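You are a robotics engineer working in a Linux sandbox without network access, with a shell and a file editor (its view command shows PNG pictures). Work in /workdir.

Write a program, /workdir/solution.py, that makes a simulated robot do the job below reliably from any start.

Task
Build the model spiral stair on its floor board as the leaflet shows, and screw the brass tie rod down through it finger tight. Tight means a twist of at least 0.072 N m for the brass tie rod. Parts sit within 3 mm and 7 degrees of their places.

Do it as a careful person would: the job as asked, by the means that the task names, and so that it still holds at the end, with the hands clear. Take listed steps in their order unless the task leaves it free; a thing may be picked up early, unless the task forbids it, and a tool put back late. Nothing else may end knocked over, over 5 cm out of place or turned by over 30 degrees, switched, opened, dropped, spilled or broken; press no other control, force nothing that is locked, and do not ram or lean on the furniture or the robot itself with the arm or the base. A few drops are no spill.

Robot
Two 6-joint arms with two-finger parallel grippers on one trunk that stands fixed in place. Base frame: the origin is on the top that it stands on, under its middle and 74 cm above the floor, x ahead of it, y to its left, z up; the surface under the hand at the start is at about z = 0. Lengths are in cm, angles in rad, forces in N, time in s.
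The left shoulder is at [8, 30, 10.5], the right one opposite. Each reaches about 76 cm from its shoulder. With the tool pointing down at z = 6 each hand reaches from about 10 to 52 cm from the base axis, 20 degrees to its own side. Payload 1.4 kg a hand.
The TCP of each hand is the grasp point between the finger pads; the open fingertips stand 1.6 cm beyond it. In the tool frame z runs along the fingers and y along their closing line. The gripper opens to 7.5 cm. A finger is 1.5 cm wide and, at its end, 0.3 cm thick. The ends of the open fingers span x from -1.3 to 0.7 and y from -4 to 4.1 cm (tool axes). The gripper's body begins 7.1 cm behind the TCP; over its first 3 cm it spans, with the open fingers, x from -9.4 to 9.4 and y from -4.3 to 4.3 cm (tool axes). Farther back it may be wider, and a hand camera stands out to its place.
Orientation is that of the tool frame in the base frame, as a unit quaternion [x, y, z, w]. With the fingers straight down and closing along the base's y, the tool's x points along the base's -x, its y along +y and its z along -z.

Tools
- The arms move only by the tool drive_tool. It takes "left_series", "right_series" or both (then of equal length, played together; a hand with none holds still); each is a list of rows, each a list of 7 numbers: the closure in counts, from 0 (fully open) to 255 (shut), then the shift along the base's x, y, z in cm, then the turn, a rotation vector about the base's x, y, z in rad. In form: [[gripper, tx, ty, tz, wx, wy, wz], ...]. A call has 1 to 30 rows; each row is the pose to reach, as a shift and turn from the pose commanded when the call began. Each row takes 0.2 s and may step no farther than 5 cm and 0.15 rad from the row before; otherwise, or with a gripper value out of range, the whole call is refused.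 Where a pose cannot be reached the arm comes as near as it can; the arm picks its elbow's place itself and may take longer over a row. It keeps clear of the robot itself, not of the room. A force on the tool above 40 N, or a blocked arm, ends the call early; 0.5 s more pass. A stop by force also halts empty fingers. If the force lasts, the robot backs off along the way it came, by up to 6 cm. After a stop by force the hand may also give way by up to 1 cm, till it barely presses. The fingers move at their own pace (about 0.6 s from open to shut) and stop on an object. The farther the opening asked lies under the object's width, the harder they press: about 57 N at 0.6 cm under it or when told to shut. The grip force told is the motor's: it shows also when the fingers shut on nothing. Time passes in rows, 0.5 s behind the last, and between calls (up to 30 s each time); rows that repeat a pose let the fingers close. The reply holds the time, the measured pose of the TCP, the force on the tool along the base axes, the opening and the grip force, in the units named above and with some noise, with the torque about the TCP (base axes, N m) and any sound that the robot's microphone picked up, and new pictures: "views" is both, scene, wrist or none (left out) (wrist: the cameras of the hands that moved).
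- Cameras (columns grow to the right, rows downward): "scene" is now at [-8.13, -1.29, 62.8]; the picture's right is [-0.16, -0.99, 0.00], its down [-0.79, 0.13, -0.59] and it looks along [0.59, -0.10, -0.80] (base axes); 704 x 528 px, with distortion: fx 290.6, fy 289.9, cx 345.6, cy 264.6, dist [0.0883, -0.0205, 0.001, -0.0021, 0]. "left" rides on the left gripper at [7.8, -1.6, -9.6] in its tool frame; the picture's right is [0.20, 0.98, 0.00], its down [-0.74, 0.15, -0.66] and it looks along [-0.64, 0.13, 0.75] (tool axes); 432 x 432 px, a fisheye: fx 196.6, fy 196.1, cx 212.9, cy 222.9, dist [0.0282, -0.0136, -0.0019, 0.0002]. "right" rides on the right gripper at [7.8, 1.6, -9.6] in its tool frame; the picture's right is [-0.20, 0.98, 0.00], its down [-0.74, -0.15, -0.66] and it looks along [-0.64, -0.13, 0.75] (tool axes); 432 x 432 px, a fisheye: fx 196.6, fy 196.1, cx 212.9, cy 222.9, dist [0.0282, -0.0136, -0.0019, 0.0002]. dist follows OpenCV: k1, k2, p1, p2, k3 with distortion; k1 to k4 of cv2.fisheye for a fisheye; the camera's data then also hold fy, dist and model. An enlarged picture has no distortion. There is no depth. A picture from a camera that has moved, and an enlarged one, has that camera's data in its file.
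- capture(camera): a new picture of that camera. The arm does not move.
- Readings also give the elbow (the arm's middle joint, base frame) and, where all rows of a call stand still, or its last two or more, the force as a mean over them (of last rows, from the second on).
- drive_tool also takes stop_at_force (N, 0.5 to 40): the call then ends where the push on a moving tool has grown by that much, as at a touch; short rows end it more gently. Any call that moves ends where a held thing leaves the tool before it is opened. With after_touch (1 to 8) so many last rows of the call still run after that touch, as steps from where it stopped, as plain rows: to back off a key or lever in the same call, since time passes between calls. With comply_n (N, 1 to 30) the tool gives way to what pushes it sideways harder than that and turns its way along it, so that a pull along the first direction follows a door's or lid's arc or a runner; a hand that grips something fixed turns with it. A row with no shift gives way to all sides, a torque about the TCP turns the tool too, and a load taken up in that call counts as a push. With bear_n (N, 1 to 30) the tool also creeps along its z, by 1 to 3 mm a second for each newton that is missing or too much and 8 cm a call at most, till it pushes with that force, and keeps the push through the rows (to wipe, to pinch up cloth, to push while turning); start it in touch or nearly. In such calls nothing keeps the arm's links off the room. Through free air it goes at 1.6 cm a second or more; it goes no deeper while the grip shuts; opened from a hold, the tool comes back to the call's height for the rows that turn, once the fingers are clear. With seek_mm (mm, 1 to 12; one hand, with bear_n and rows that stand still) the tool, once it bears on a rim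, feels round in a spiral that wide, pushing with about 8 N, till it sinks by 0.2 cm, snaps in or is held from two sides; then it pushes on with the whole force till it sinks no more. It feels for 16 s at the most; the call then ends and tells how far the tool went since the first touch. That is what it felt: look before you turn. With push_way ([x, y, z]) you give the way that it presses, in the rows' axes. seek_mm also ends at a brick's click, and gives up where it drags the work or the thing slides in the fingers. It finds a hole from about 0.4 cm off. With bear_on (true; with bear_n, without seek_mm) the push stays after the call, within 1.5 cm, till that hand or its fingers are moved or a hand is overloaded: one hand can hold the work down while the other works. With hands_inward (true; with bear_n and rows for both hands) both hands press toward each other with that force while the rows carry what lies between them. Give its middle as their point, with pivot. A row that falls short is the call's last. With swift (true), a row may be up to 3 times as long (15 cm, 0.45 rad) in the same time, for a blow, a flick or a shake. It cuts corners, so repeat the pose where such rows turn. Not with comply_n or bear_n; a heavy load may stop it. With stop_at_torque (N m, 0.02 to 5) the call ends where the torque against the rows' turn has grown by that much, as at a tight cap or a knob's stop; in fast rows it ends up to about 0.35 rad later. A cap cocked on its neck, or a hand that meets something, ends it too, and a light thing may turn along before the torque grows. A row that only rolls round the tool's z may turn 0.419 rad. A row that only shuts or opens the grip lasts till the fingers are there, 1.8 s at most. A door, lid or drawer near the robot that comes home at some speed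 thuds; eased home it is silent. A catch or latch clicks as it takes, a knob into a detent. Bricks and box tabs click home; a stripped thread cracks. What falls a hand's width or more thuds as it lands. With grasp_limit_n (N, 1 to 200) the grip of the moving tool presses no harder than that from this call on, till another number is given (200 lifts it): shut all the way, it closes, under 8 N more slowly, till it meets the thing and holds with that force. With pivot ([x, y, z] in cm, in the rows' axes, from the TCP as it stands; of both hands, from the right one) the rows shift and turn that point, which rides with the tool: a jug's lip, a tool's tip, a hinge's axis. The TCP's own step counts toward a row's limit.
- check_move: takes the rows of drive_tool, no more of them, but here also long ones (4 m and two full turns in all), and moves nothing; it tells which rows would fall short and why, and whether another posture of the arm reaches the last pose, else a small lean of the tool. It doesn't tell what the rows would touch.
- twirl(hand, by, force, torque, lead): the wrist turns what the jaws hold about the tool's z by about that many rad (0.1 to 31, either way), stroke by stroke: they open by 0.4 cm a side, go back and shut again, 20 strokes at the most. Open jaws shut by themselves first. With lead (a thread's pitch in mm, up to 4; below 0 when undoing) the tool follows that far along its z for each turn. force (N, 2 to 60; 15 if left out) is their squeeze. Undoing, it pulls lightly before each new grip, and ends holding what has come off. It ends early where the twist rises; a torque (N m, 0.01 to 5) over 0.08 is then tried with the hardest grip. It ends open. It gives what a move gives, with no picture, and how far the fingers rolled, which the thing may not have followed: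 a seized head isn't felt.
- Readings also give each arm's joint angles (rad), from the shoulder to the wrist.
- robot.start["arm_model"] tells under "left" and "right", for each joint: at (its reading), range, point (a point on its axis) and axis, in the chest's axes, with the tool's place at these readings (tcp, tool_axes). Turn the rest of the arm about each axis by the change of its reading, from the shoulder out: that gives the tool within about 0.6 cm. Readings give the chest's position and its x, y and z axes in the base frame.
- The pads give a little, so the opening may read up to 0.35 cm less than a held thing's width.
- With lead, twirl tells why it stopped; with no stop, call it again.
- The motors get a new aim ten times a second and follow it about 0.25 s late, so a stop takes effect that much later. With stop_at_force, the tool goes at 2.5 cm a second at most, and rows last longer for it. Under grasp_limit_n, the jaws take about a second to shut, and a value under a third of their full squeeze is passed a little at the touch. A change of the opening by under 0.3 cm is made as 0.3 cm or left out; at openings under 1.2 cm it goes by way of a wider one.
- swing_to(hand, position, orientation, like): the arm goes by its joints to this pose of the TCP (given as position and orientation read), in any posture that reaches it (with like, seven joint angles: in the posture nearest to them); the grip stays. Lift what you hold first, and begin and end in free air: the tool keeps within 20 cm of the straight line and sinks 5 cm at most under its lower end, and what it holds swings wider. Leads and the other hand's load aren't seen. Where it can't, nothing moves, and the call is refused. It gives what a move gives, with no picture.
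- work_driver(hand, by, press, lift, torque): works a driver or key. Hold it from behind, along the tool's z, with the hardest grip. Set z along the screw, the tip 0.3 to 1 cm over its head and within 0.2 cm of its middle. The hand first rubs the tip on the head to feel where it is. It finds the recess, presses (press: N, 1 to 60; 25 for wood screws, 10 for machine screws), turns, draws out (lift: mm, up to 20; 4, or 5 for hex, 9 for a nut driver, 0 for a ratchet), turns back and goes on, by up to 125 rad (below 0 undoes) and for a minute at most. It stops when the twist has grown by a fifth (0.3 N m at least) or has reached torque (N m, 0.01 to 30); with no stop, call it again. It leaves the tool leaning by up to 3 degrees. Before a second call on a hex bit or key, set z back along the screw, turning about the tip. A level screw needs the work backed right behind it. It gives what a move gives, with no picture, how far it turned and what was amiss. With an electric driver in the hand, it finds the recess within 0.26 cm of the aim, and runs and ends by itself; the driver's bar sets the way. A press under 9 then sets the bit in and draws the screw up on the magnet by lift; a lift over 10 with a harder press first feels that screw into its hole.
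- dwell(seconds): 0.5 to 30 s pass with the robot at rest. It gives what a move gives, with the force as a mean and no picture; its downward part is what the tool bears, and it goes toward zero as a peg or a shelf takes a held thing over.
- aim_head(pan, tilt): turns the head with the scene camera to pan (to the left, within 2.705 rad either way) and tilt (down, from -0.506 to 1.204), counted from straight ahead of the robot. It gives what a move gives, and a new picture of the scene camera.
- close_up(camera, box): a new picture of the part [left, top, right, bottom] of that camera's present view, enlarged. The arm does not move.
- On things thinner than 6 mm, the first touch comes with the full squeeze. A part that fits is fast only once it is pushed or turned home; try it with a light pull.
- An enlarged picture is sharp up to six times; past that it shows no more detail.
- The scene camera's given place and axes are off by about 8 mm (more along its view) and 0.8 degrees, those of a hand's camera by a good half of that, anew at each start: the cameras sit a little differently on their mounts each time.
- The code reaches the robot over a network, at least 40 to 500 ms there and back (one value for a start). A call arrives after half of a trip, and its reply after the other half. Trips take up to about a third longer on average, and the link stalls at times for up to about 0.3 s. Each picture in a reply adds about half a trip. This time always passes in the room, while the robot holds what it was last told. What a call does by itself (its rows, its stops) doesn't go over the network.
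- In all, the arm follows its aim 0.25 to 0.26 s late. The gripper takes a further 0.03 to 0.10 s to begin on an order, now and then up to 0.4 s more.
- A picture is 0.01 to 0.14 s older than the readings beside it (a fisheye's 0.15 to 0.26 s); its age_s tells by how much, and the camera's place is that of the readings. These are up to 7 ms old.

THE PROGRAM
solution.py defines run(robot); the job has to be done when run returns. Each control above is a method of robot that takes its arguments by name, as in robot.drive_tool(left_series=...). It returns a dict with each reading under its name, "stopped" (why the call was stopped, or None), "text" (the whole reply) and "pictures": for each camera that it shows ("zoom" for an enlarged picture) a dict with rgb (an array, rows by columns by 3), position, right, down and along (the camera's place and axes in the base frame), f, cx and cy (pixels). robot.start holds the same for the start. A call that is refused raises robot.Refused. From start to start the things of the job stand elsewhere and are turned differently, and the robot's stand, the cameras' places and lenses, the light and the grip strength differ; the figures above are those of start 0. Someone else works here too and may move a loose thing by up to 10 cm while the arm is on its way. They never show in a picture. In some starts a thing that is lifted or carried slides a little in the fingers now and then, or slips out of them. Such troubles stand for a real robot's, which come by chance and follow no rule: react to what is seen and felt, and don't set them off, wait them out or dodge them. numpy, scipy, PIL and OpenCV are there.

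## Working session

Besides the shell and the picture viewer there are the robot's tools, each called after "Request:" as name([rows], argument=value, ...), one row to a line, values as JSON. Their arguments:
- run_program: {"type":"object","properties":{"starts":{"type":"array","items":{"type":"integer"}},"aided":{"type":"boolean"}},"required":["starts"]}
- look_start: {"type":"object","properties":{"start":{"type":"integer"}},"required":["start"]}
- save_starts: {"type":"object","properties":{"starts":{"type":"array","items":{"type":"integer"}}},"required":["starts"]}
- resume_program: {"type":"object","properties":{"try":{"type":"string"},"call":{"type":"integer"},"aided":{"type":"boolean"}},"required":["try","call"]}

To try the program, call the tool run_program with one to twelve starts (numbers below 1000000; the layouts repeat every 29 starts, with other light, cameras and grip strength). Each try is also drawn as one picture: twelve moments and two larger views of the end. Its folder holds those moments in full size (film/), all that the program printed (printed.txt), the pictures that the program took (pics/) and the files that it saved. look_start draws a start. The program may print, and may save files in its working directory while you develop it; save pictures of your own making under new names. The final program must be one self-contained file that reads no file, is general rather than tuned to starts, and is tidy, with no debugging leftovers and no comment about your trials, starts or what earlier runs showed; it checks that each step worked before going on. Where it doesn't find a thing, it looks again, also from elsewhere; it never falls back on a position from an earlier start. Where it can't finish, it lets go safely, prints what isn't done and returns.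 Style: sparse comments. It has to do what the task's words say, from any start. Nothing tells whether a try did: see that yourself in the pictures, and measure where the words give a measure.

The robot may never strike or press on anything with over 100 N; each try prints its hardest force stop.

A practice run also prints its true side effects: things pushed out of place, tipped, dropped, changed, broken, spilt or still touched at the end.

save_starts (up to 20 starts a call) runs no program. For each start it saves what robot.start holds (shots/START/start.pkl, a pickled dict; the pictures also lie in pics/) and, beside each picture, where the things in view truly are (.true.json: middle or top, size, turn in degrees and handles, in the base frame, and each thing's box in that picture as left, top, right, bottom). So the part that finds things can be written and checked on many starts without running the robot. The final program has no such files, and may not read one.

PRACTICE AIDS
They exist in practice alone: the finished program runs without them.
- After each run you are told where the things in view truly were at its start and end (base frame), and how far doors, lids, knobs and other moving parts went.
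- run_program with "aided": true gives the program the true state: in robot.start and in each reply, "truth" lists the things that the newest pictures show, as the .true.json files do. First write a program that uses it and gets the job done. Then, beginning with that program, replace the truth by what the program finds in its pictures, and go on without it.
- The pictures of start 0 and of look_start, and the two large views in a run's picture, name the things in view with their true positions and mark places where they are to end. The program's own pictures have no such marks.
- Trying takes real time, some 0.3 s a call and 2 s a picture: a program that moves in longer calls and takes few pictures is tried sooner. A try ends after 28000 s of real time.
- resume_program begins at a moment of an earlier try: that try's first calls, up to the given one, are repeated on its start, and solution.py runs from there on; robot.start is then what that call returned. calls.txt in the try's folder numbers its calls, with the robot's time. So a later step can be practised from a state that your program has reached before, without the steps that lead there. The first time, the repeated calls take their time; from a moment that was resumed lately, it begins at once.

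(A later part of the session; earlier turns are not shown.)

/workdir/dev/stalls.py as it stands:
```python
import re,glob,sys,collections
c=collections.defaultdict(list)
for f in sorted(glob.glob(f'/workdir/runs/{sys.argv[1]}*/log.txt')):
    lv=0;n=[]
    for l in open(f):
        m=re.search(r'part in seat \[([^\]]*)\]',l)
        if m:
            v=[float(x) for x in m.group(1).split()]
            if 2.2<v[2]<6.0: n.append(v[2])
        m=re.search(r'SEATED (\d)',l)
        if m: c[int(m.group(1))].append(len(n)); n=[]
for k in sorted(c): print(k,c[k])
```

```bash
cd /workdir; cp -r src /tmp/w/src_029; grep "plan \|restage\|SETBACK\|BARRED\|check\|CHOSE\|TEXT" runs/029_start37/log.txt | cut -c1-210 | head -40; echo; grep -B3 "SETBACK" runs/029_start68/log.txt | cut -c1-230; echo; grep -c "BARRED" runs/029*/log.txt | tr '\n' ' '; python3 dev/stalls.py 029; grep -h "\] bed\|RELEASED" runs/029*/log.txt | cut -c1-110 | head -50
```

```text
[23 17s] plan [(0, 4, 5.2), (1, 1, 9.9), (2, 9, 12.9), (3, 7, 6.7), (4, 3, 3.6), (5, 6, 4.8), (6, 8, 4.9), (7, 5, 6.9), (8, 2, 6.8), (9, 0, 5.1)]
[23 17s] CHOSE left tread [ 44.03  18.35   0.   139.79   0.     0.  ] grasp yaw 180.0 tilt 0.42 False
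[48 55s] SETBACK the board has been moved seek_stair:1487 < fit_stair:1497 < sight:1703 < place:1781 < advance:2229 < work:2255
[86 96s] plan [(1, 1, 4.6), (2, 2, 9.9), (3, 8, 12.9), (4, 4, 5.9), (5, 6, 3.7), (6, 7, 4.8), (7, 5, 4.4), (8, 3, 5.5), (9, 0, 5.0)]
[86 96s] CHOSE left tread [ 16.72  19.25   0.   101.05   0.     0.  ] grasp yaw 168.0 tilt 0.42 False
[123 142s] plan [(2, 1, 9.9), (3, 7, 12.9), (4, 3, 5.9), (5, 5, 3.7), (6, 6, 4.8), (7, 4, 4.4), (8, 2, 5.5), (9, 0, 5.0)]
[123 142s] CHOSE right tread [ 49.87   0.46   0.   146.9    0.     0.  ] grasp yaw -96.0 tilt 0.56 False
[169 201s] plan [(3, 6, 15.8), (4, 2, 5.8), (5, 4, 3.7), (6, 5, 4.8), (7, 3, 4.4), (8, 1, 5.5), (9, 0, 4.9)]
[169 201s] CHOSE right tread [ 13.9  -23.86   0.   -34.13   0.     0.  ] grasp yaw 132.0 tilt 0.0 False
[170 201s] check right hand would fall short: row 12, 13, 14, 15 (row 12: the arm would meet the robot's body; short by 1.1 cm and 0.0 rad; no clear posture reaches the last pos
[170 201s] BARRED check:831 < go:1411 < move:1422 < pick:1613 < step:1820 < advance:2218 < work:2255
[170 201s] plan [(3, 6, 16.6), (4, 2, 5.8), (5, 4, 3.7), (6, 5, 4.8), (7, 3, 4.4), (8, 1, 5.5), (9, 0, 4.9)]
[170 201s] CHOSE right tread [ 13.9  -23.86   0.   -34.13   0.     0.  ] grasp yaw 156.0 tilt 0.0 False
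[171 201s] check right hand would fall short: row 11, 12, 13, 14, 15 (row 11: the arm would meet the robot's body; short by 1.0 cm and 0.0 rad; no clear posture reaches the last
[171 201s] BARRED check:831 < go:1411 < move:1422 < pick:1613 < step:1820 < advance:2218 < work:2255
[171 201s] plan [(3, 5, 4.4), (4, 2, 5.8), (5, 4, 3.7), (6, 6, 17.1), (7, 3, 4.4), (8, 1, 5.5), (9, 0, 4.9)]
[171 201s] CHOSE right tread [ 19.53  10.02   0.   -37.52   0.     0.  ] grasp yaw 156.0 tilt 0.28 False
[205 245s] plan [(4, 2, 5.8), (5, 4, 3.7), (6, 5, 17.1), (7, 3, 4.4), (8, 1, 5.5), (9, 0, 4.9)]
[205 245s] CHOSE right tread [  47.95   -7.32    0.   -118.51    0.      0.  ] grasp yaw 168.0 tilt 0.42 False
[238 284s] plan [(5, 3, 4.3), (6, 4, 17.1), (7, 2, 4.4), (8, 1, 5.5), (9, 0, 4.9)]
[238 284s] CHOSE right tread [ 36.35 -22.84   0.   -90.14   0.     0.  ] grasp yaw 168.0 tilt 0.28 False
[290 339s] plan [(6, 3, 17.1), (7, 2, 4.4), (8, 1, 5.5), (9, 0, 4.9)]
[290 339s] CHOSE left tread [ 13.9  -23.86   0.   -34.13   0.     0.  ] grasp yaw -12.0 tilt 0.56 False
[294 348s] check left hand would fall short: row 9, 10, 11, 12, 13, 14, 15 (row 9: the arm would meet the other arm; short by 0.4 cm and 0.017 rad; no clear posture reaches the 
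[294 348s] BARRED check:831 < go:1411 < move:1422 < pick:1613 < step:1820 < advance:2218 < work:2255
[294 348s] plan [(6, 3, 17.4), (7, 2, 4.4), (8, 1, 5.5), (9, 0, 4.9)]
[294 348s] CHOSE left tread [ 13.9  -23.86   0.   -34.13   0.     0.  ] grasp yaw -24.0 tilt 0.56 False
[295 348s] check left hand would fall short: row 10, 11, 12, 13, 14, 15 (row 10: the arm would meet the other arm; short by 1.8 cm and 0.017 rad; no clear posture reaches the la
[295 348s] BARRED check:831 < go:1411 < move:1422 < pick:1613 < step:1820 < advance:2218 < work:2255
[295 348s] plan [(6, 3, 20.3), (7, 2, 4.4), (8, 1, 5.5), (9, 0, 4.9)]
[295 348s] CHOSE right tread [ 13.9  -23.86   0.   -34.13   0.     0.  ] grasp yaw 24.0 tilt 0.14 False
[296 348s] check right hand would fall short: row 7, 8, 9, 10 (row 7: the arm would meet the robot's body; short by 1.4 cm and 0.0 rad; no clear posture reaches the last pose fr
[296 348s] BARRED check:831 < go:1411 < move:1422 < pick:1613 < step:1820 < advance:2218 < work:2255
[296 348s] plan [(6, 2, 4.3), (7, 1, 5.4), (8, 3, 30.0), (9, 0, 4.9)]
[296 348s] CHOSE right tread [ 43.05 -21.18   0.   -63.9    0.     0.  ] grasp yaw 72.0 tilt 0.42 False
[336 396s] plan [(7, 1, 5.4), (8, 2, 30.0), (9, 0, 4.9)]
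[336 396s] CHOSE left tread [37.42  7.15  0.   78.63  0.    0.  ] grasp yaw -84.0 tilt 0.42 False
[372 443s] plan [(8, 1, 30.0), (9, 0, 4.9)]
[376 452s] restage tread [ 13.9  -23.86   0.   -34.13   0.     0.  ] 11.226 [  21.75  -40.72    0.   -104.05    0.      0.  ] 151
[376 452s] CHOSE right tread [ 13.9  -23.86   0.   -34.13   0.     0.  ] grasp yaw 132.0 tilt 0.14 [  21.75  -40.72    0.   -104.05    0.      0.  ]

[256 327s]       pulse [ 0.   -3.57  0.   -2.89  5.07  0.  ] got [-1.2   0.03 -0.22 -1.65  8.62  0.25] slack [ 0.   20.08  0.   13.09 17.95  0.  ]
[257 328s] gripped 1.9 24.2 [ 0.97  0.52 -1.26  0.12 -0.47 -0.09]
[258 331s] STOPPED stopped in row 8 (right hand): the held thing left the tool; the commanded pose is now the measured one
[259 332s] SETBACK stopped in row 8 (right hand): the held thing left the tool; the commanded pose is now the measured one send:809 < follow:842 < line:864 < pick:1648 < step:1820 < advance:2218 < work:2255
--
[781 1143s]     settle [-0.8  -0.37 -0.65 -0.81  0.11 -0.18]
[783 1145s] STOPPED stopped in row 3 (left hand): the torque grew by the amount asked; the commanded pose is now the measured one
[784 1146s] STROKE 2 gap 0.018 grip 1.43 38.8 stopped True M [0.07 0.05 0.09] [21.4, 12.2, 11.3, -44.0] [-28.0] [21.4, 12.2, 3.2, -176.0]
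[785 1147s] SETBACK out of reach line:863 < screw:2197 < advance:2222 < work:2255
--
[826 1199s]     settle [-0.2   0.49 -0.26 -0.14 -0.09  0.16]
[828 1201s] STOPPED stopped in row 3 (left hand): the torque grew by the amount asked; the commanded pose is now the measured one
[829 1202s] STROKE 3 gap 0.028 grip 1.43 39.2 stopped True M [0.14 0.04 0.06] [21.4, 12.2, 11.3, -46.0] [-28.0] [21.4, 12.2, 3.2, -176.0]
[830 1203s] SETBACK out of reach line:863 < screw:2197 < advance:2222 < work:2255

runs/029_start29/log.txt:0 runs/029_start30/log.txt:0 runs/029_start34/log.txt:0 runs/029_start35/log.txt:0 runs/029_start37/log.txt:13 runs/029_start38/log.txt:0 runs/029_start40/log.txt:7 runs/029_start61/log.txt:0 runs/029_start62/log.txt:0 runs/029_start68/log.txt:0 runs/029_start8/log.txt:11 runs/029_start9/log.txt:0 0 [0, 0, 0, 0, 0, 0, 0, 0, 0, 0, 0, 0]
1 [0, 0, 0, 0, 0, 0, 0, 0, 0, 0, 0, 0]
2 [0, 0, 0, 0, 0, 0, 0, 0, 0, 0, 0, 0]
3 [0, 0, 0, 0, 0, 0, 0, 0, 0, 0, 0, 0]
4 [0, 0, 0, 0, 0, 0, 0, 0, 0, 0, 0, 0]
5 [0, 0, 0, 0, 0, 0, 0, 0, 0, 0, 0, 0]
6 [0, 0, 0, 0, 0, 0, 0, 0, 0, 0, 0, 0]
7 [0, 0, 0, 0, 0, 0, 0, 0, 0, 0, 0, 0]
8 [0, 0, 0, 0, 0, 0, 0, 0, 0, 0, 0]
9 [0, 0, 0, 0, 0, 1, 0, 0, 0, 0, 0]
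[499 743s] bed 3.063 2.711 [ 0.  -0.7 -0.6]
[500 745s] bed 2.711 2.697 [-0.9 -0.8  0.2]
[504 749s] RELEASED [32.5, -8.0, 11.7, 101.0] [32.2, -4.8, 20.0, 60.0]
[526 758s] bed 3.291 2.983 [-2.   1.2  0.2]
[527 760s] bed 2.983 2.974 [0.3 0.3 1.9]
[528 762s] bed 2.974 2.961 [-0.9  2.4  0. ]
[532 765s] RELEASED [34.3, 4.6, 11.7, 78.0] [34.4, 7.8, 20.0, 54.0]
[522 722s] bed 3.001 2.987 [-1.4 -0.8  2.3]
[523 723s] bed 2.987 2.987 [-0.6 -0.9  2.1]
[524 725s] bed 2.987 2.986 [-3.2 -2.5  1.9]
[528 728s] RELEASED [27.6, -9.7, 11.7, 99.0] [27.1, -6.6, 20.0, 65.0]
[508 610s] bed 3.235 2.957 [-0.8  0.2 -0.1]
[509 612s] bed 2.957 2.934 [-1.1  0.2  0. ]
[510 613s] bed 2.934 2.932 [-1.4  1.2  1.4]
[514 616s] RELEASED [32.3, 15.0, 11.7, 70.0] [31.8, 18.2, 20.0, 63.0]
[501 736s] bed 3.205 3.051 [-0.3  0.   1. ]
[502 738s] bed 3.051 3.042 [-0.9 -1.2 -0.4]
[503 740s] bed 3.042 3.017 [-2.8 -0.8  0.1]
[507 743s] RELEASED [31.1, -9.3, 11.7, 102.0] [30.6, -6.0, 19.9, 63.0]
[609 796s] bed 3.107 3.037 [-1.9 -2.1  1.5]
[610 798s] bed 3.037 3.031 [-2.7 -1.9  1.3]
[611 800s] bed 3.031 3.019 [-2.8 -2.7  0.8]
[615 804s] RELEASED [32.5, -8.0, 11.7, 103.0] [32.2, -4.8, 20.0, 60.0]
[501 612s] bed 2.995 2.882 [-0.4 -1.1 -0.1]
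[502 614s] bed 2.882 2.865 [-1.2 -0.6  0.1]
[503 616s] bed 2.865 2.846 [-2.6 -0.6 -0.3]
[507 618s] RELEASED [35.0, -8.5, 11.7, 113.0] [34.7, -5.3, 20.0, 60.0]
[555 666s] bed 2.853 2.831 [-2.8  3.3  0.8]
[559 668s] RELEASED None [32.1, 15.3, 20.0, 60.0]
[609 748s] bed 3.23 2.877 [-1.7  0.2  0.5]
[610 750s] bed 2.877 2.692 [-2.6  0.7 -0.7]
[611 751s] bed 2.692 2.639 [-5.4  1.3  1.5]
[612 753s] bed 2.639 2.614 [-7.7  4.9  3. ]
[616 756s] RELEASED [21.4, 12.2, 11.7, 7.0] [24.5, 12.7, 20.0, -27.0]
[482 613s] bed 2.911 2.889 [-0.5 -1.9 -0.1]
[483 615s] bed 2.889 2.881 [-2.8 -2.4  0.9]
[484 616s] bed 2.881 2.866 [-3.5 -2.4  0.6]
[488 620s] RELEASED [30.8, -8.4, 11.7, 116.0] [30.3, -5.2, 20.0, 62.0]
[549 790s] bed 3.091 2.835 [ 0.1 -0.1  1.6]
[550 792s] bed 2.835 2.807 [-1.2 -1.1  0.7]
[554 796s] RELEASED [31.1, -9.3, 11.7, 115.0] [30.6, -6.1, 20.0, 62.0]
```

```bash
cd /workdir; ls; wc -l src/*; cat build.sh; cat dev/ed.py
```

```text
__pycache__
build.sh
dev
pics
runs
shots
solution.py
src
start0
   110 src/a_geom.py
   262 src/b_vis.py
   117 src/c_models.py
   119 src/c_search.py
   336 src/d_arm.py
   147 src/e_plan.py
   292 src/f_1world.py
   135 src/f_2moves.py
   304 src/f_3stack.py
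   260 src/f_4rod.py
   121 src/f_5screw.py
    80 src/f_6job.py
    71 src/x_exp10.py
    68 src/x_exp11.py
    34 src/x_exp12.py
    26 src/x_exp13.py
    25 src/x_exp14.py
    80 src/x_exp4.py
    21 src/x_exp5.py
    15 src/x_exp6.py
    40 src/x_exp7.py
    25 src/x_exp8.py
    27 src/x_exp9.py
     5 src/x_full.py
    91 src/z_dbg.py
  2811 total
#!/bin/bash
# usage: build.sh [experiment file]
cd /workdir/src
cat a_geom.py b_vis.py c_models.py c_search.py d_arm.py $(ls e_*.py f_*.py 2>/dev/null) z_dbg.py $1 > ../solution.py
python3 -m py_compile ../solution.py
def sub(f, a, b):
    s=open('/workdir/src/'+f).read()
    assert s.count(a)==1, (f,a,s.count(a))
    open('/workdir/src/'+f,'w').write(s.replace(a,b))
def cut(f, a, b, new):
    s=open('/workdir/src/'+f).read()
    assert s.count(a)==1, (f,a,s.count(a))
    i=s.index(a); j=s.index(b,i) if b else len(s)
    open('/workdir/src/'+f,'w').write(s[:i]+new+s[j:])
```

```bash
cd /workdir; cat src/d_arm.py src/e_plan.py
```

```text
# ---------------------------------------------------------------- the arms

OPEN = 3.3


class Chain:
    """Closed-form kinematics of one arm, for single poses or arrays of them."""
    USED = [0, 1, 3, 4, 5, 6]

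    def __init__(self, model, chest):
        self.start = np.array(model['at'])[self.USED]
        self.lo, self.hi = np.array(model['range'])[self.USED].T
        points = np.array(model['point'])[self.USED] + chest
        axes = unit(np.array(model['axis'])[self.USED])
        tool = pose(ortho(np.array(model['tool_axes']).T), np.array(model['tcp']) + chest)
        for j in range(6):
            R = rot(-axes[j] * self.start[j])
            back = pose(R, points[j] - R @ points[j])
            points[j:], axes[j:], tool = apply(back, points[j:]), axes[j:] @ R.T, back @ tool
        self.sign = round(axes[0, 2])
        self.base = points[0] * [1, 1, 0]
        self.shoulder = (points[1] - self.base) * [1, 0, 1]
        self.upper, self.fore = np.diff(points[1:4], axis=0) * [1, 0, 1]
        self.neck = (points[4] - points[3]) * UP
        self.zero = np.round(tool[:3, :3])
        self.offset = self.zero.T @ (tool[:3, 3] - points[3] - self.neck) * [1, 0, 1]

    def links(self, q):
        """Tool poses, and the places of shoulder, elbow, wrist pitch joint and wrist centre."""
        q = np.asarray(q, float)
        R = rz(self.sign * q[..., 0])
        joints = [self.base + R @ self.shoulder]
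        for j, link in enumerate((self.upper, self.fore, self.neck)):
            R = R @ about(1, q[..., j + 1])
            joints.append(joints[-1] + R @ link)
        R = R @ about(0, self.sign * q[..., 4]) @ about(1, q[..., 5]) @ self.zero
        T = np.zeros(q.shape[:-1] + (4, 4))
        T[..., :3, :3], T[..., :3, 3], T[..., 3, 3] = R, joints[-1] + R @ self.offset, 1
        return T, np.stack(joints, -2)

    def fk(self, q):
        return self.links(q)[0]

    def jacobian(self, q, held=np.eye(4)):
        T = self.fk(q + np.vstack([np.zeros(6), np.eye(6) * 1e-5])) @ held
        spin = T[1:, :3, :3] @ T[0, :3, :3].T
        return np.c_[T[1:, :3, 3] - T[0, :3, 3], spin[:, 2, 1], spin[:, 0, 2], spin[:, 1, 0]].T * 1e5

    def ik(self, T):
        """Elbow-up joint angles; NaN beyond the arm's length."""
        wrist = T[..., :3, 3] - T[..., :3, :3] @ self.offset - self.base
        swing = np.arctan2(wrist[..., 1], wrist[..., 0])
        M = rz(-swing) @ T[..., :3, :3] @ self.zero.T * self.sign
        pitch = np.arctan2(M[..., 0, 1], M[..., 2, 1]) % (2 * np.pi)
        x = np.hypot(wrist[..., 0], wrist[..., 1]) - self.shoulder[0] - self.neck[2] * np.sin(pitch)
        z = wrist[..., 2] - self.shoulder[2] - self.neck[2] * np.cos(pitch)
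        a, b = np.linalg.norm(self.upper), np.linalg.norm(self.fore)
        with np.errstate(invalid='ignore'):
            bend = np.arccos((x * x + z * z - a * a - b * b) / (2 * a * b))
        lift = np.arctan2(x, z) - np.arctan2(b * np.sin(bend), a + b * np.cos(bend))
        elbow = bend - math.atan2(self.fore[0], self.fore[2])
        return np.stack([self.sign * swing, lift, elbow, pitch - lift - elbow,
                         np.arccos(np.clip(M[..., 1, 1] * self.sign, -1, 1)),
                         np.arctan2(M[..., 1, 0], -M[..., 1, 2])], -1)

    def spare(self, q):
        """How far the joints are from their limits and from a stretched elbow."""
        room = np.minimum(q - self.lo, self.hi - q).min(-1)
        return np.nan_to_num(np.minimum(room, q[..., 2] - 0.45), nan=-1.0)


class Link:
    """The robot, with its latest readings."""

    def __init__(self, robot):
        self.robot, self.now = robot, robot.start
        self.white = {camera: table_colour(picture['rgb']) for camera, picture in robot.start['pictures'].items()}

    def call(self, name, **arguments):
        reply = getattr(self.robot, name)(**arguments)
        self.now = {**self.now, **reply}
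        DBG.call(name, arguments, reply)  #D
        return reply

    def picture(self, camera, box=None):
        if box is None:
            picture = self.call('capture', camera=camera)['pictures'][camera]
        else:
            picture = self.call('close_up', camera=camera, box=[int(round(b)) for b in box])['pictures']['zoom']
        return View(picture, self.white[camera])


class Arm:
    FRICTION = np.array([11, 17, 17, 14, 11, 11]) / 1000
    SCATTER = np.array([1.5, 2.5, 2.5, 1.7, 1.2, 1.2]) / 1000
    WRIST = np.array([0, 0, 0, 1, 1, 1])
    SUBSETS = np.array(list(itertools.product([0, 1], repeat=6)), float)

    def __init__(self, link, side):
        self.link, self.side = link, side
        self.chain = Chain(link.now['arm_model'][side], np.array(link.now['chest position']))
        self.aim, self.astray = self.chain.start.copy(), True
        self.closure = 0
        self.slack = np.array([self.FRICTION, self.FRICTION])
        self.mount = np.eye(4)
        self.camera, self.acquainted = None, False
        self.postures, self.errors = np.zeros((0, 6)), np.zeros((0, 6))
        self.barred = []
        out = np.sign(self.chain.base[1]) * 0.95
        self.parked = self.chain.ik(pose(tool_axes(out, 0.45), self.chain.base + polar(29, out, 25)))

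    def read(self, name):
        return np.array(self.link.now[f'{self.side}_{name}'], float)

    @property
    def gap(self):
        return float(self.read('finger_gap'))

    @property
    def joints(self):
        """The coarse joint readings, sharpened by the finer reading of the tool's pose."""
        q = self.read('joint angles')[Chain.USED]
        told = pose(Rotation.from_quat(self.read('orientation')).as_matrix(), self.read('position'))
        weight = np.array([100, 100, 100, 1200, 1200, 1200.0])
        J = self.chain.jacobian(q) * weight[:, None]
        return q + np.linalg.solve(J.T @ J + 1500 ** 2 * np.eye(6), J.T @ (between(self.chain.fk(q), told) * weight))

    def error(self, q):
        """What the readings miss in these postures, as a shift and three wrist angles; near the last sighting, that rules."""
        if len(self.errors) == 0:
            return np.zeros(np.shape(q))
        apart = cdist(np.vstack([np.reshape(q, (-1, 6)), self.postures[-1]]), self.postures, 'sqeuclidean')
        weight = 1 / np.square(0.15 + apart)
        mean = weight @ self.errors / weight.sum(1, keepdims=True)
        return (mean + np.exp(-apart[:, -1:] / 0.6) * (self.errors[-1] - mean[-1]))[:-1].reshape(np.shape(q))

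    def links(self, q, error=None):
        error = self.error(q) if error is None else error
        T, joints = self.chain.links(q + error * self.WRIST)
        T[..., :3, 3] += error[..., :3]
        return T, joints + error[..., None, :3]

    @property
    def tool(self):
        return self.links(self.joints)[0]

    def solve(self, T):
        error = np.broadcast_to(self.error(self.joints), T.shape[:-2] + (6,))
        for _ in range(3):
            told = T.copy()
            told[..., :3, 3] -= error[..., :3]
            q = self.chain.ik(told) - error * self.WRIST
            error = self.error(np.nan_to_num(q))
        return q

    def jacobian(self, held=np.eye(4)):
        q = self.joints
        return self.chain.jacobian(q + self.error(q) * self.WRIST, held)

    def bent(self, turn):
        """The tool's pose if the wrist were off by this turn."""
        T, joints = self.links(self.joints)
        return pose(rot(turn), joints[3] - rot(turn) @ joints[3]) @ T

    def doubtful_tool(self):
        """The tool's pose as reckoned, and then as a bent wrist might have it."""
        return [self.bent(turn) for turn in np.vstack([np.zeros(3), ring(0.06, 0, 6), ring(0.11, 0, 10)])]

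    def levelled(self, seen):
        """Where a thing seen in the tool's frame is, given that it stands on the table."""
        return upright(self.bent(rotvec(onto((self.tool @ seen)[:3, 2], UP))) @ seen)

    def anchor(self, seen, known):
        """Notes the error of the readings, from a pose seen in the tool's frame whose true place is known."""
        q, true = self.joints, known @ inv(seen)
        error, spin = self.error(q), self.jacobian()[3:, 3:]
        DBG.anchor(self, q, true)  #D
        for _ in range(3):
            error[3:] += np.linalg.solve(spin, between(self.links(q, error)[0], true)[3:])
        error[:3] += between(self.links(q, error)[0], true)[:3]
        apart = np.abs(self.postures - q).max(1)
        others = apart > np.maximum(0.2, 0.4 * np.linalg.norm((self.errors - error)[:, :3], axis=1))
        self.postures, self.errors = np.vstack([self.postures[others], q]), np.vstack([self.errors[others], error])

    def body(self):
        return gripper_model(round(self.gap, 1)), np.eye(4)

    def rows(self, qs):
        origin = self.chain.fk(self.aim)
        return {self.side + '_series': [[int(self.closure)] + between(origin, T).tolist() for T in self.chain.fk(qs)]}

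    def send(self, qs, **options):
        for i in range(0, len(qs), 30):
            part = np.clip(qs[i:i + 30], self.chain.lo + 0.004, self.chain.hi - 0.004)
            reply = self.link.call('drive_tool', **self.rows(part), **options)
            stopped, short = reply.get('stopped'), 'out of reach' in reply['text']
            self.aim = self.joints if stopped or short else part[-1]
            if stopped or short or self.astray:
                self.reset_aim()
            if stopped:
                raise Halted(stopped)
            if short and np.abs(self.joints - part[-1]).max() > 0.08:
                self.barred.append(part[-1])
                raise Halted('the arm fell short')

    def reset_aim(self):
        """Rows count from the commanded pose, which a stop or a shortfall leaves unknown: commands it outright."""
        q = np.clip(self.aim, self.chain.lo + 0.01, self.chain.hi - 0.01)
        T, self.astray = self.chain.fk(q), True
        with contextlib.suppress(self.link.robot.Refused):
            self.link.call('swing_to', hand=self.side, position=T[:3, 3].tolist(), like=np.insert(q, 2, 0).tolist(),
                           orientation=Rotation.from_matrix(T[:3, :3]).as_quat().tolist())
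            self.aim, self.astray = q, False

    def check(self, corners):
        """Asks whether the robot would let the arm pass through these postures; if not, plans keep away from the last."""
        corners = [self.aim] + list(corners)
        qs = np.vstack([np.linspace(a, b, 1 + min(5, 30 // len(corners)))[1:] for a, b in zip(corners, corners[1:])])
        text = self.link.call('check_move', **self.rows(qs))['text']
        if 'would meet' in text:
            DBG.say('check', text[:160].replace('\n', ' | '))  #D
            self.barred.append(corners[-1])
            raise Barred('the robot is in its own way')

    def follow(self, qs, rest=True, **options):
        """Leads each joint along the path by its friction; with rest, the command then goes back to the path's end."""
        qs = np.array(qs)
        before = self.joints
        way, lead = np.zeros(6), []
        for step, whole in zip(np.diff(np.vstack([before, qs]), axis=0), qs - before):
            way = np.where(np.abs(step) > 1e-3 / len(qs), np.sign(step), way)
            lead.append(way * np.where(way > 0, self.slack[0], self.slack[1]))
        rows = qs + lead
        self.send(np.vstack([rows, rows[-1], rows[-1]] + [qs[-1]] * rest), **options)
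        return way

    def path(self, corners, speed):
        """Rows through these joint angles, eased in and out."""
        corners = np.array(corners)
        dense = np.vstack([np.linspace(a, b, 12)[:-1] for a, b in zip(corners, corners[1:])] + [corners[-1]])
        T = self.chain.fk(dense)
        turn = np.linalg.norm(np.diff(T[:, :3, :3], axis=0), axis=(1, 2)) / math.sqrt(2)
        shift = np.linalg.norm(np.diff(T[:, :3, 3], axis=0), axis=1)
        length = np.r_[0, np.cumsum(np.maximum(shift / speed, turn / min(0.1, 0.04 * speed)) + 1e-9)]
        count = int(math.ceil(length[-1] + min(2.0, length[-1])))
        pace = np.minimum(np.minimum(np.arange(1, count + 1), np.arange(count, 0, -1)), 3.0)
        at = np.cumsum(pace) / pace.sum() * length[-1]
        return np.stack([np.interp(at, length, column) for column in dense.T], 1)

    def line(self, goal, speed=2.0):
        start = self.tool
        d = between(start, goal)
        qs = self.solve(np.array([nudge(start, d * s) for s in np.linspace(0, 1, 7)[1:]]))
        if self.chain.spare(qs).min() < -0.005:
            raise Halted('out of reach')
        self.follow(self.path(np.vstack([self.joints, qs]), speed))

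    def travel(self, corners, speed=3.5):
        corners = [self.joints] + list(corners)
        self.follow(np.vstack([self.path(leg, speed) for leg in zip(corners, corners[1:])]))

    def settle(self, goal, held=np.eye(4), near=(0.05, 0.05, 0.08), angle=0.014, rounds=5):
        """Creeps up on a pose of the tool, or of what it holds, with short pulses of as few joints as will do; gives what is left."""
        weight = 1 / np.r_[near, np.broadcast_to(angle, 3)]
        for _ in range(rounds):
            q = self.joints
            miss = between(self.tool @ held, goal) * weight
            DBG.say('    settle', miss / weight * [10, 10, 10, 57, 57, 57], level=2)  #D
            if np.abs(miss).max() < 1:
                break
            J = self.jacobian(held) * weight[:, None]
            Js = J * self.SUBSETS[:, None]
            steps = np.linalg.solve(Js.transpose(0, 2, 1) @ Js + 400 * np.eye(6), (miss @ Js)[..., None])[..., 0]
            cost = np.square(miss - steps @ J.T).sum(1) + self.SUBSETS @ np.square(J * self.SCATTER).sum(0)
            step = steps[1 + cost[1:].argmin()]
            step[np.abs(step) < 1e-3] = 0
            self.pulse(q, step / max(1, np.abs(step).sum() / 0.08))
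        return between(self.tool @ held, goal)

    def dip(self, held):
        """The joint step that lowers what is held by 1 cm with the shoulder alone, and the shift and turn it gives."""
        column = self.jacobian(held)[:, 1]
        return np.eye(6)[1] / -column[2], column / -column[2]

    def lower(self, held, depth):
        """Lowers (or raises) by the shoulder alone: friction keeps the other joints, and so the line, steady."""
        q, step = self.joints, self.dip(held)[0] * depth
        self.follow([q + step * share for share in (0.5, 1)])
        DBG.say('      lower', depth, step * 1000, 'got', (self.joints - q) * 1000, level=2)  #D

    def pulse(self, q, step):
        way = self.follow([q + step])
        moved = (self.joints - q) * way
        DBG.say('      pulse', step * 1000, 'got', (self.joints - q) * 1000, 'slack', np.where(way > 0, self.slack[0], self.slack[1]) * np.abs(way) * 1000, level=2)  #D
        short = np.abs(step) - moved
        short = np.where(moved < 7e-4, np.maximum(short, 0.003), 0.6 * short)
        self.slack += np.array([way > 0, way < 0]) * np.clip(short, -0.006, 0.006)
        self.slack = np.clip(self.slack, 0.4 * self.FRICTION, 2 * self.FRICTION)

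    def grip(self, gap, force=30):
        """Moves the fingers and waits till they are there, or hold something."""
        self.closure = int(np.clip(round(255 * (1 - gap / 7.5)), 0, 255))
        q = self.joints
        for _ in range(4):
            self.send([q] * 2, grasp_limit_n=force)
            if abs(self.gap - gap) < 0.25 or gap < self.gap and self.read('gripper_force') > 0.6 * force:
                break

    def look(self, points=None, margin=1.15):
        """A picture of the hand camera in the tool's frame, enlarged to take in these points of that frame."""
        box = None
        if points is not None:
            uv = self.camera.project(points)
            middle = (uv.min(0) + uv.max(0)) / 2 - self.camera.c
            least = 36 * math.cos(min(np.linalg.norm(middle / self.camera.f), 0.95)) ** 2
            half = np.clip(np.ptp(uv, axis=0).max() * margin / 2, least, 130)
            while np.linalg.norm(np.abs(middle) + half) > 1.07 * self.camera.f[0]:
                middle *= 0.99
            middle = np.clip(middle + self.camera.c, half, self.camera.w - half)
            box = np.r_[middle - half, middle + half]
        view = self.link.picture(self.side, box)
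        return view.moved(self.mount @ inv(self.chain.fk(self.joints)))

    def calibrate(self):
        """Finds where the camera really sits, from the fingers in its pictures."""
        self.camera = self.look()
        for gap, reach in ((None, 1.0), (OPEN, 0.2)):
            if gap is None:
                views = [self.camera]
            else:
                self.grip(gap)
                views = [self.look(), self.look(block([-3, 0.4], [-gap / 2 - 0.5, gap / 2 + 0.5], [-2, 1.6]))]
            F, share, _ = fit(*self.body(), views, (), reach, None, (1, 1, 1, 0.004, 0.004, 0.004))
            DBG.say('mount', self.side, between(np.eye(4), F) * [1, 1, 1, 57, 57, 57], share)  #D
            if share > 0.5:
                self.mount, self.camera = inv(F) @ self.mount, self.camera.moved(inv(F))
# ---------------------------------------------------------------- keeping clear

@functools.lru_cache(None)
def hand_shape(side, gap):
    """Six-sided blocks that hold the fingers, the gripper and its camera: their planes and their corners."""
    g, cam = gap / 2, 1.7 if side == 'right' else -1.7
    fingers = np.vstack([block([-0.7, 0.45], [-g - 0.25, g + 0.25], [1.6]), block([-6.5, 0.45], [-g - 2.4, g + 2.4], [-4.8])])
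    pieces = [fingers, block([-8.5, 0.7], [-g - 2.5, g + 2.5], [-7, -4.6]), block([-9.4, 0.9], [-4.5, 4.5], [-10.1, -6.3]),
              block([-9, -1], [-4, 4], [-17, -10]), block([-1, 7], [cam / 2 - 1.3, cam / 2 + 1.3], [-14.5, -10]),
              block([6.4, 10], [cam - 1.7, cam + 1.7], [-12, -8.4])]
    solids = [Solid(points, HAND) for points in pieces]
    return np.vstack([s.normals for s in solids]), np.hstack([s.offsets for s in solids]), np.vstack(pieces)


def hand_distance(points, shape):
    outside = np.maximum(points @ shape[0].T - shape[1], 0)
    return np.sqrt(np.square(outside).reshape(len(points), len(shape[1]) // 6, 6).sum(2).min(1))


def strung(a, b, radius):
    n = int(np.linalg.norm(np.subtract(b, a)) / (0.6 * radius)) + 2
    return np.c_[np.linspace(a, b, n), np.full(n, radius)]


class Room:
    """Obstacles as balls, over the table and in front of the leaning leaflets."""
    CLUTTER, RAILS, LEAFLET_SLOPE = 2.5, 6.5, 0.5

    def __init__(self, balls, body, back, bases):
        self.balls, self.body, self.back, self.bases = balls, body, back, bases

    def clearance(self, arm, qs, gap, load=None, low=False):
        """Least distance at each row of joint angles. With low, fingers and load may go down to the table,
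        and it is left to the robot to judge a close pass of its own body."""
        T, joints = arm.links(np.atleast_2d(qs))
        R, p = T[:, :3, :3], T[:, :3, 3]
        shape = hand_shape(arm.side, round(gap, 1))
        corners = shape[2] if load is None else np.vstack([load[:, :3], shape[2]])
        span = np.linalg.norm(corners - [0, 0, -6], axis=1).max() + 4
        along = np.linspace(0, 1, 6)[:, None, None]
        upper, fore, neck = (joints[:, k] + along * (joints[:, k + 1] - joints[:, k]) for k in range(3))
        fore = np.vstack([fore, neck]).reshape(-1, 3)

        def distance(balls):
            least = np.full(len(T), 4.0)
            i, j = np.nonzero(cdist(p - 6 * R[:, :, 2], balls[:, :3]) - balls[:, 3] < span)
            local = np.einsum('nk,nkl->nl', balls[j, :3] - p[i], R[i])
            apart = hand_distance(local, shape)
            if load is not None and len(local):
                apart = np.minimum(apart, cdist(local, load[:, :3]).min(1) - load[0, 3])
            np.minimum.at(least, i, apart - balls[j, 3])
            tall = balls[balls[:, 2] + balls[:, 3] > fore[:, 2].min() - 10]
            return np.minimum(least, (cdist(fore, tall[:, :3]) - tall[:, 3]).min(1, initial=9).reshape(12, -1).min(0) - 4.2)

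        # The robot keeps its hand cameras wide of the arms' bases.
        lens = np.linspace([9.8, 2, -11.1], [10.5, 2, -5], 3) * [1, -np.sign(arm.chain.base[1]), 1] @ R.transpose(0, 2, 1) + p[:, None]
        lens[..., 2] = np.maximum(lens[..., 2] - 8.6, 0)
        lens = (np.linalg.norm(lens[:, None] - self.bases[:, None], axis=3) - [7.4, 5.9, 4.4]).min((1, 2))
        upper = hand_distance(np.einsum('snk,nkl->snl', upper - p, R).reshape(-1, 3), shape).reshape(6, -1).min(0) - 4.0
        own = np.min([distance(self.body), lens, upper], 0)
        outer = corners @ R.transpose(0, 2, 1) + p[:, None]
        return np.min([distance(self.balls), np.maximum(own, 0.35 + 0.13 * own) if low else own,
                       outer[:, -32 if low else 0:, 2].min(1) - (self.CLUTTER if low else self.RAILS),
                       (self.back + self.LEAFLET_SLOPE * outer[..., 2] - outer[..., 0]).min(1)], 0)

    def route(self, arm, goal, gap, load=None):
        """Corners of a free path through joint space, or None."""
        start = arm.joints
        rng = np.random.default_rng(1)
        ends = np.array([start, goal])
        at_ends = self.clearance(arm, ends, gap, load)

        def apart(A, B):
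            return (cdist(arm.chain.fk(A)[:, :3, 3], arm.chain.fk(B)[:, :3, 3]) + 12 * cdist(A, B, 'chebyshev'))

        def free(qs, margin):
            need = np.minimum(margin, (at_ends - 0.3 + 0.12 * apart(qs, ends)).min(1))
            return self.clearance(arm, qs, gap, load) >= need

        for margin, count in ((2.5, 0), (2.5, 250), (2.0, 600), (1.2, 900)):
            share = np.clip(rng.uniform(-0.5, 1.5, (count, 1)), 0, 1)
            T = arm.chain.fk(start + share * (goal - start))
            spread = rng.choice([3, 6, 12], count)[:, None]
            T[:, :3, 3] += np.c_[rng.normal(size=(count, 2)) * spread, rng.uniform(0, 14, count)]
            out = rz(np.arctan2(T[:, 1, 3] - arm.chain.base[1], T[:, 0, 3] - arm.chain.base[0]))
            T[:, :3, :3] = (out @ about(1, -rng.uniform(0, 0.5, count)) @ rz(rng.normal(size=count) * 0.3)
                            @ out.transpose(0, 2, 1) @ T[:, :3, :3])
            vias = arm.chain.ik(T)
            vias = vias[arm.chain.spare(vias) > 0.06]
            nodes = np.vstack([ends, vias[free(vias, margin + 0.3)][:200] if len(vias) else vias])
            cost = apart(nodes, nodes) + 8
            checked = set()
            for _ in range(350):
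                lengths, before = dijkstra(cost, indices=1, return_predecessors=True)
                if np.isinf(lengths[0]):
                    break
                way = [0]
                while way[-1] != 1:
                    way.append(before[way[-1]])
                for a, b in zip(way, way[1:]):
                    if (a, b) not in checked:
                        if not free(np.linspace(nodes[a], nodes[b], 2 + int(cost[a, b] / 2)), margin).all():
                            cost[a, b] = cost[b, a] = np.inf
                            break
                        checked.add((a, b))
                else:
                    return nodes[way[1:]]
        return None


# ---------------------------------------------------------------- grasps of a hub

class Grasps:
    """All ways to take a part by its hub: tool poses in the part's frame, each with a cost of its own."""

    def __init__(self, kind):
        yaw, tilt = (a.ravel() for a in np.meshgrid(np.radians(np.arange(0, 360, 12)), np.linspace(-0.14, 0.7, 7)))
        middle, half = np.mean(kind.fan), np.ptp(kind.fan) / 2
        over_plate = np.abs(np.abs(wrap(yaw - middle)) - np.pi / 2) < half + 0.55
        R = tool_axes(yaw, tilt)
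        corner = np.c_[-0.4 * np.cos(yaw), -0.4 * np.sin(yaw), np.where(over_plate, 0.6, 0.35)]
        T = np.array([pose(r, c - r @ [0.4, 0, 1.6]) for r, c in zip(R, corner)])
        railing = kind.balls[kind.balls[:, 2] > 0.8]
        railing = railing[np.hypot(railing[:, 0], railing[:, 1]) > 4, :3]
        room = np.array([min(hand_distance(apply(inv(raised(t, h)), railing), hand_shape(side, OPEN)).min()
                             for h in (0, 1.5, 3) for side in ('left', 'right')) for t in T])
        hidden = np.clip(np.abs(wrap(yaw + np.pi - middle + 0.25)) - 1.7, 0, 2)
        cost = 3 * np.abs(tilt - 0.42) + 6 * np.clip(0.27 - tilt, 0, 1) + 0.6 * over_plate + 0.9 * hidden + 1 / np.clip(room, 0.1, 2.5)
        self.poses, self.cost = T[room > 0.7], cost[room > 0.7]


GRASPS = {kind: Grasps(kind) for kind in (TREAD, LANDING)}


def effort(arm, room, stages, grasps):
    """How awkward each grasp is while its part goes through these poses; infinite where it can't be done."""
    qs = arm.solve(np.array(stages)[:, None] @ grasps)
    spare = arm.chain.spare(qs).min(0)
    clear = np.zeros(len(grasps))
    ok = spare > 0.07
    for q in arm.barred:
        ok &= np.abs(qs - q).max(2).min(0) > 0.12
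    if ok.any():
        clear[ok] = room.clearance(arm, qs[:, ok].reshape(-1, 6), OPEN, low=True).reshape(len(stages), -1).min(0)
    reach = np.linalg.norm(stages[0][:2, 3] - arm.chain.base[:2])
    cost = 0.25 / np.clip(spare, 0.01, 0.4) + 2 / np.clip(clear, 0.01, 3) + (max(reach - 34, 0) / 9) ** 2
    return np.where(ok & (clear > 0.2), cost, np.inf)
```

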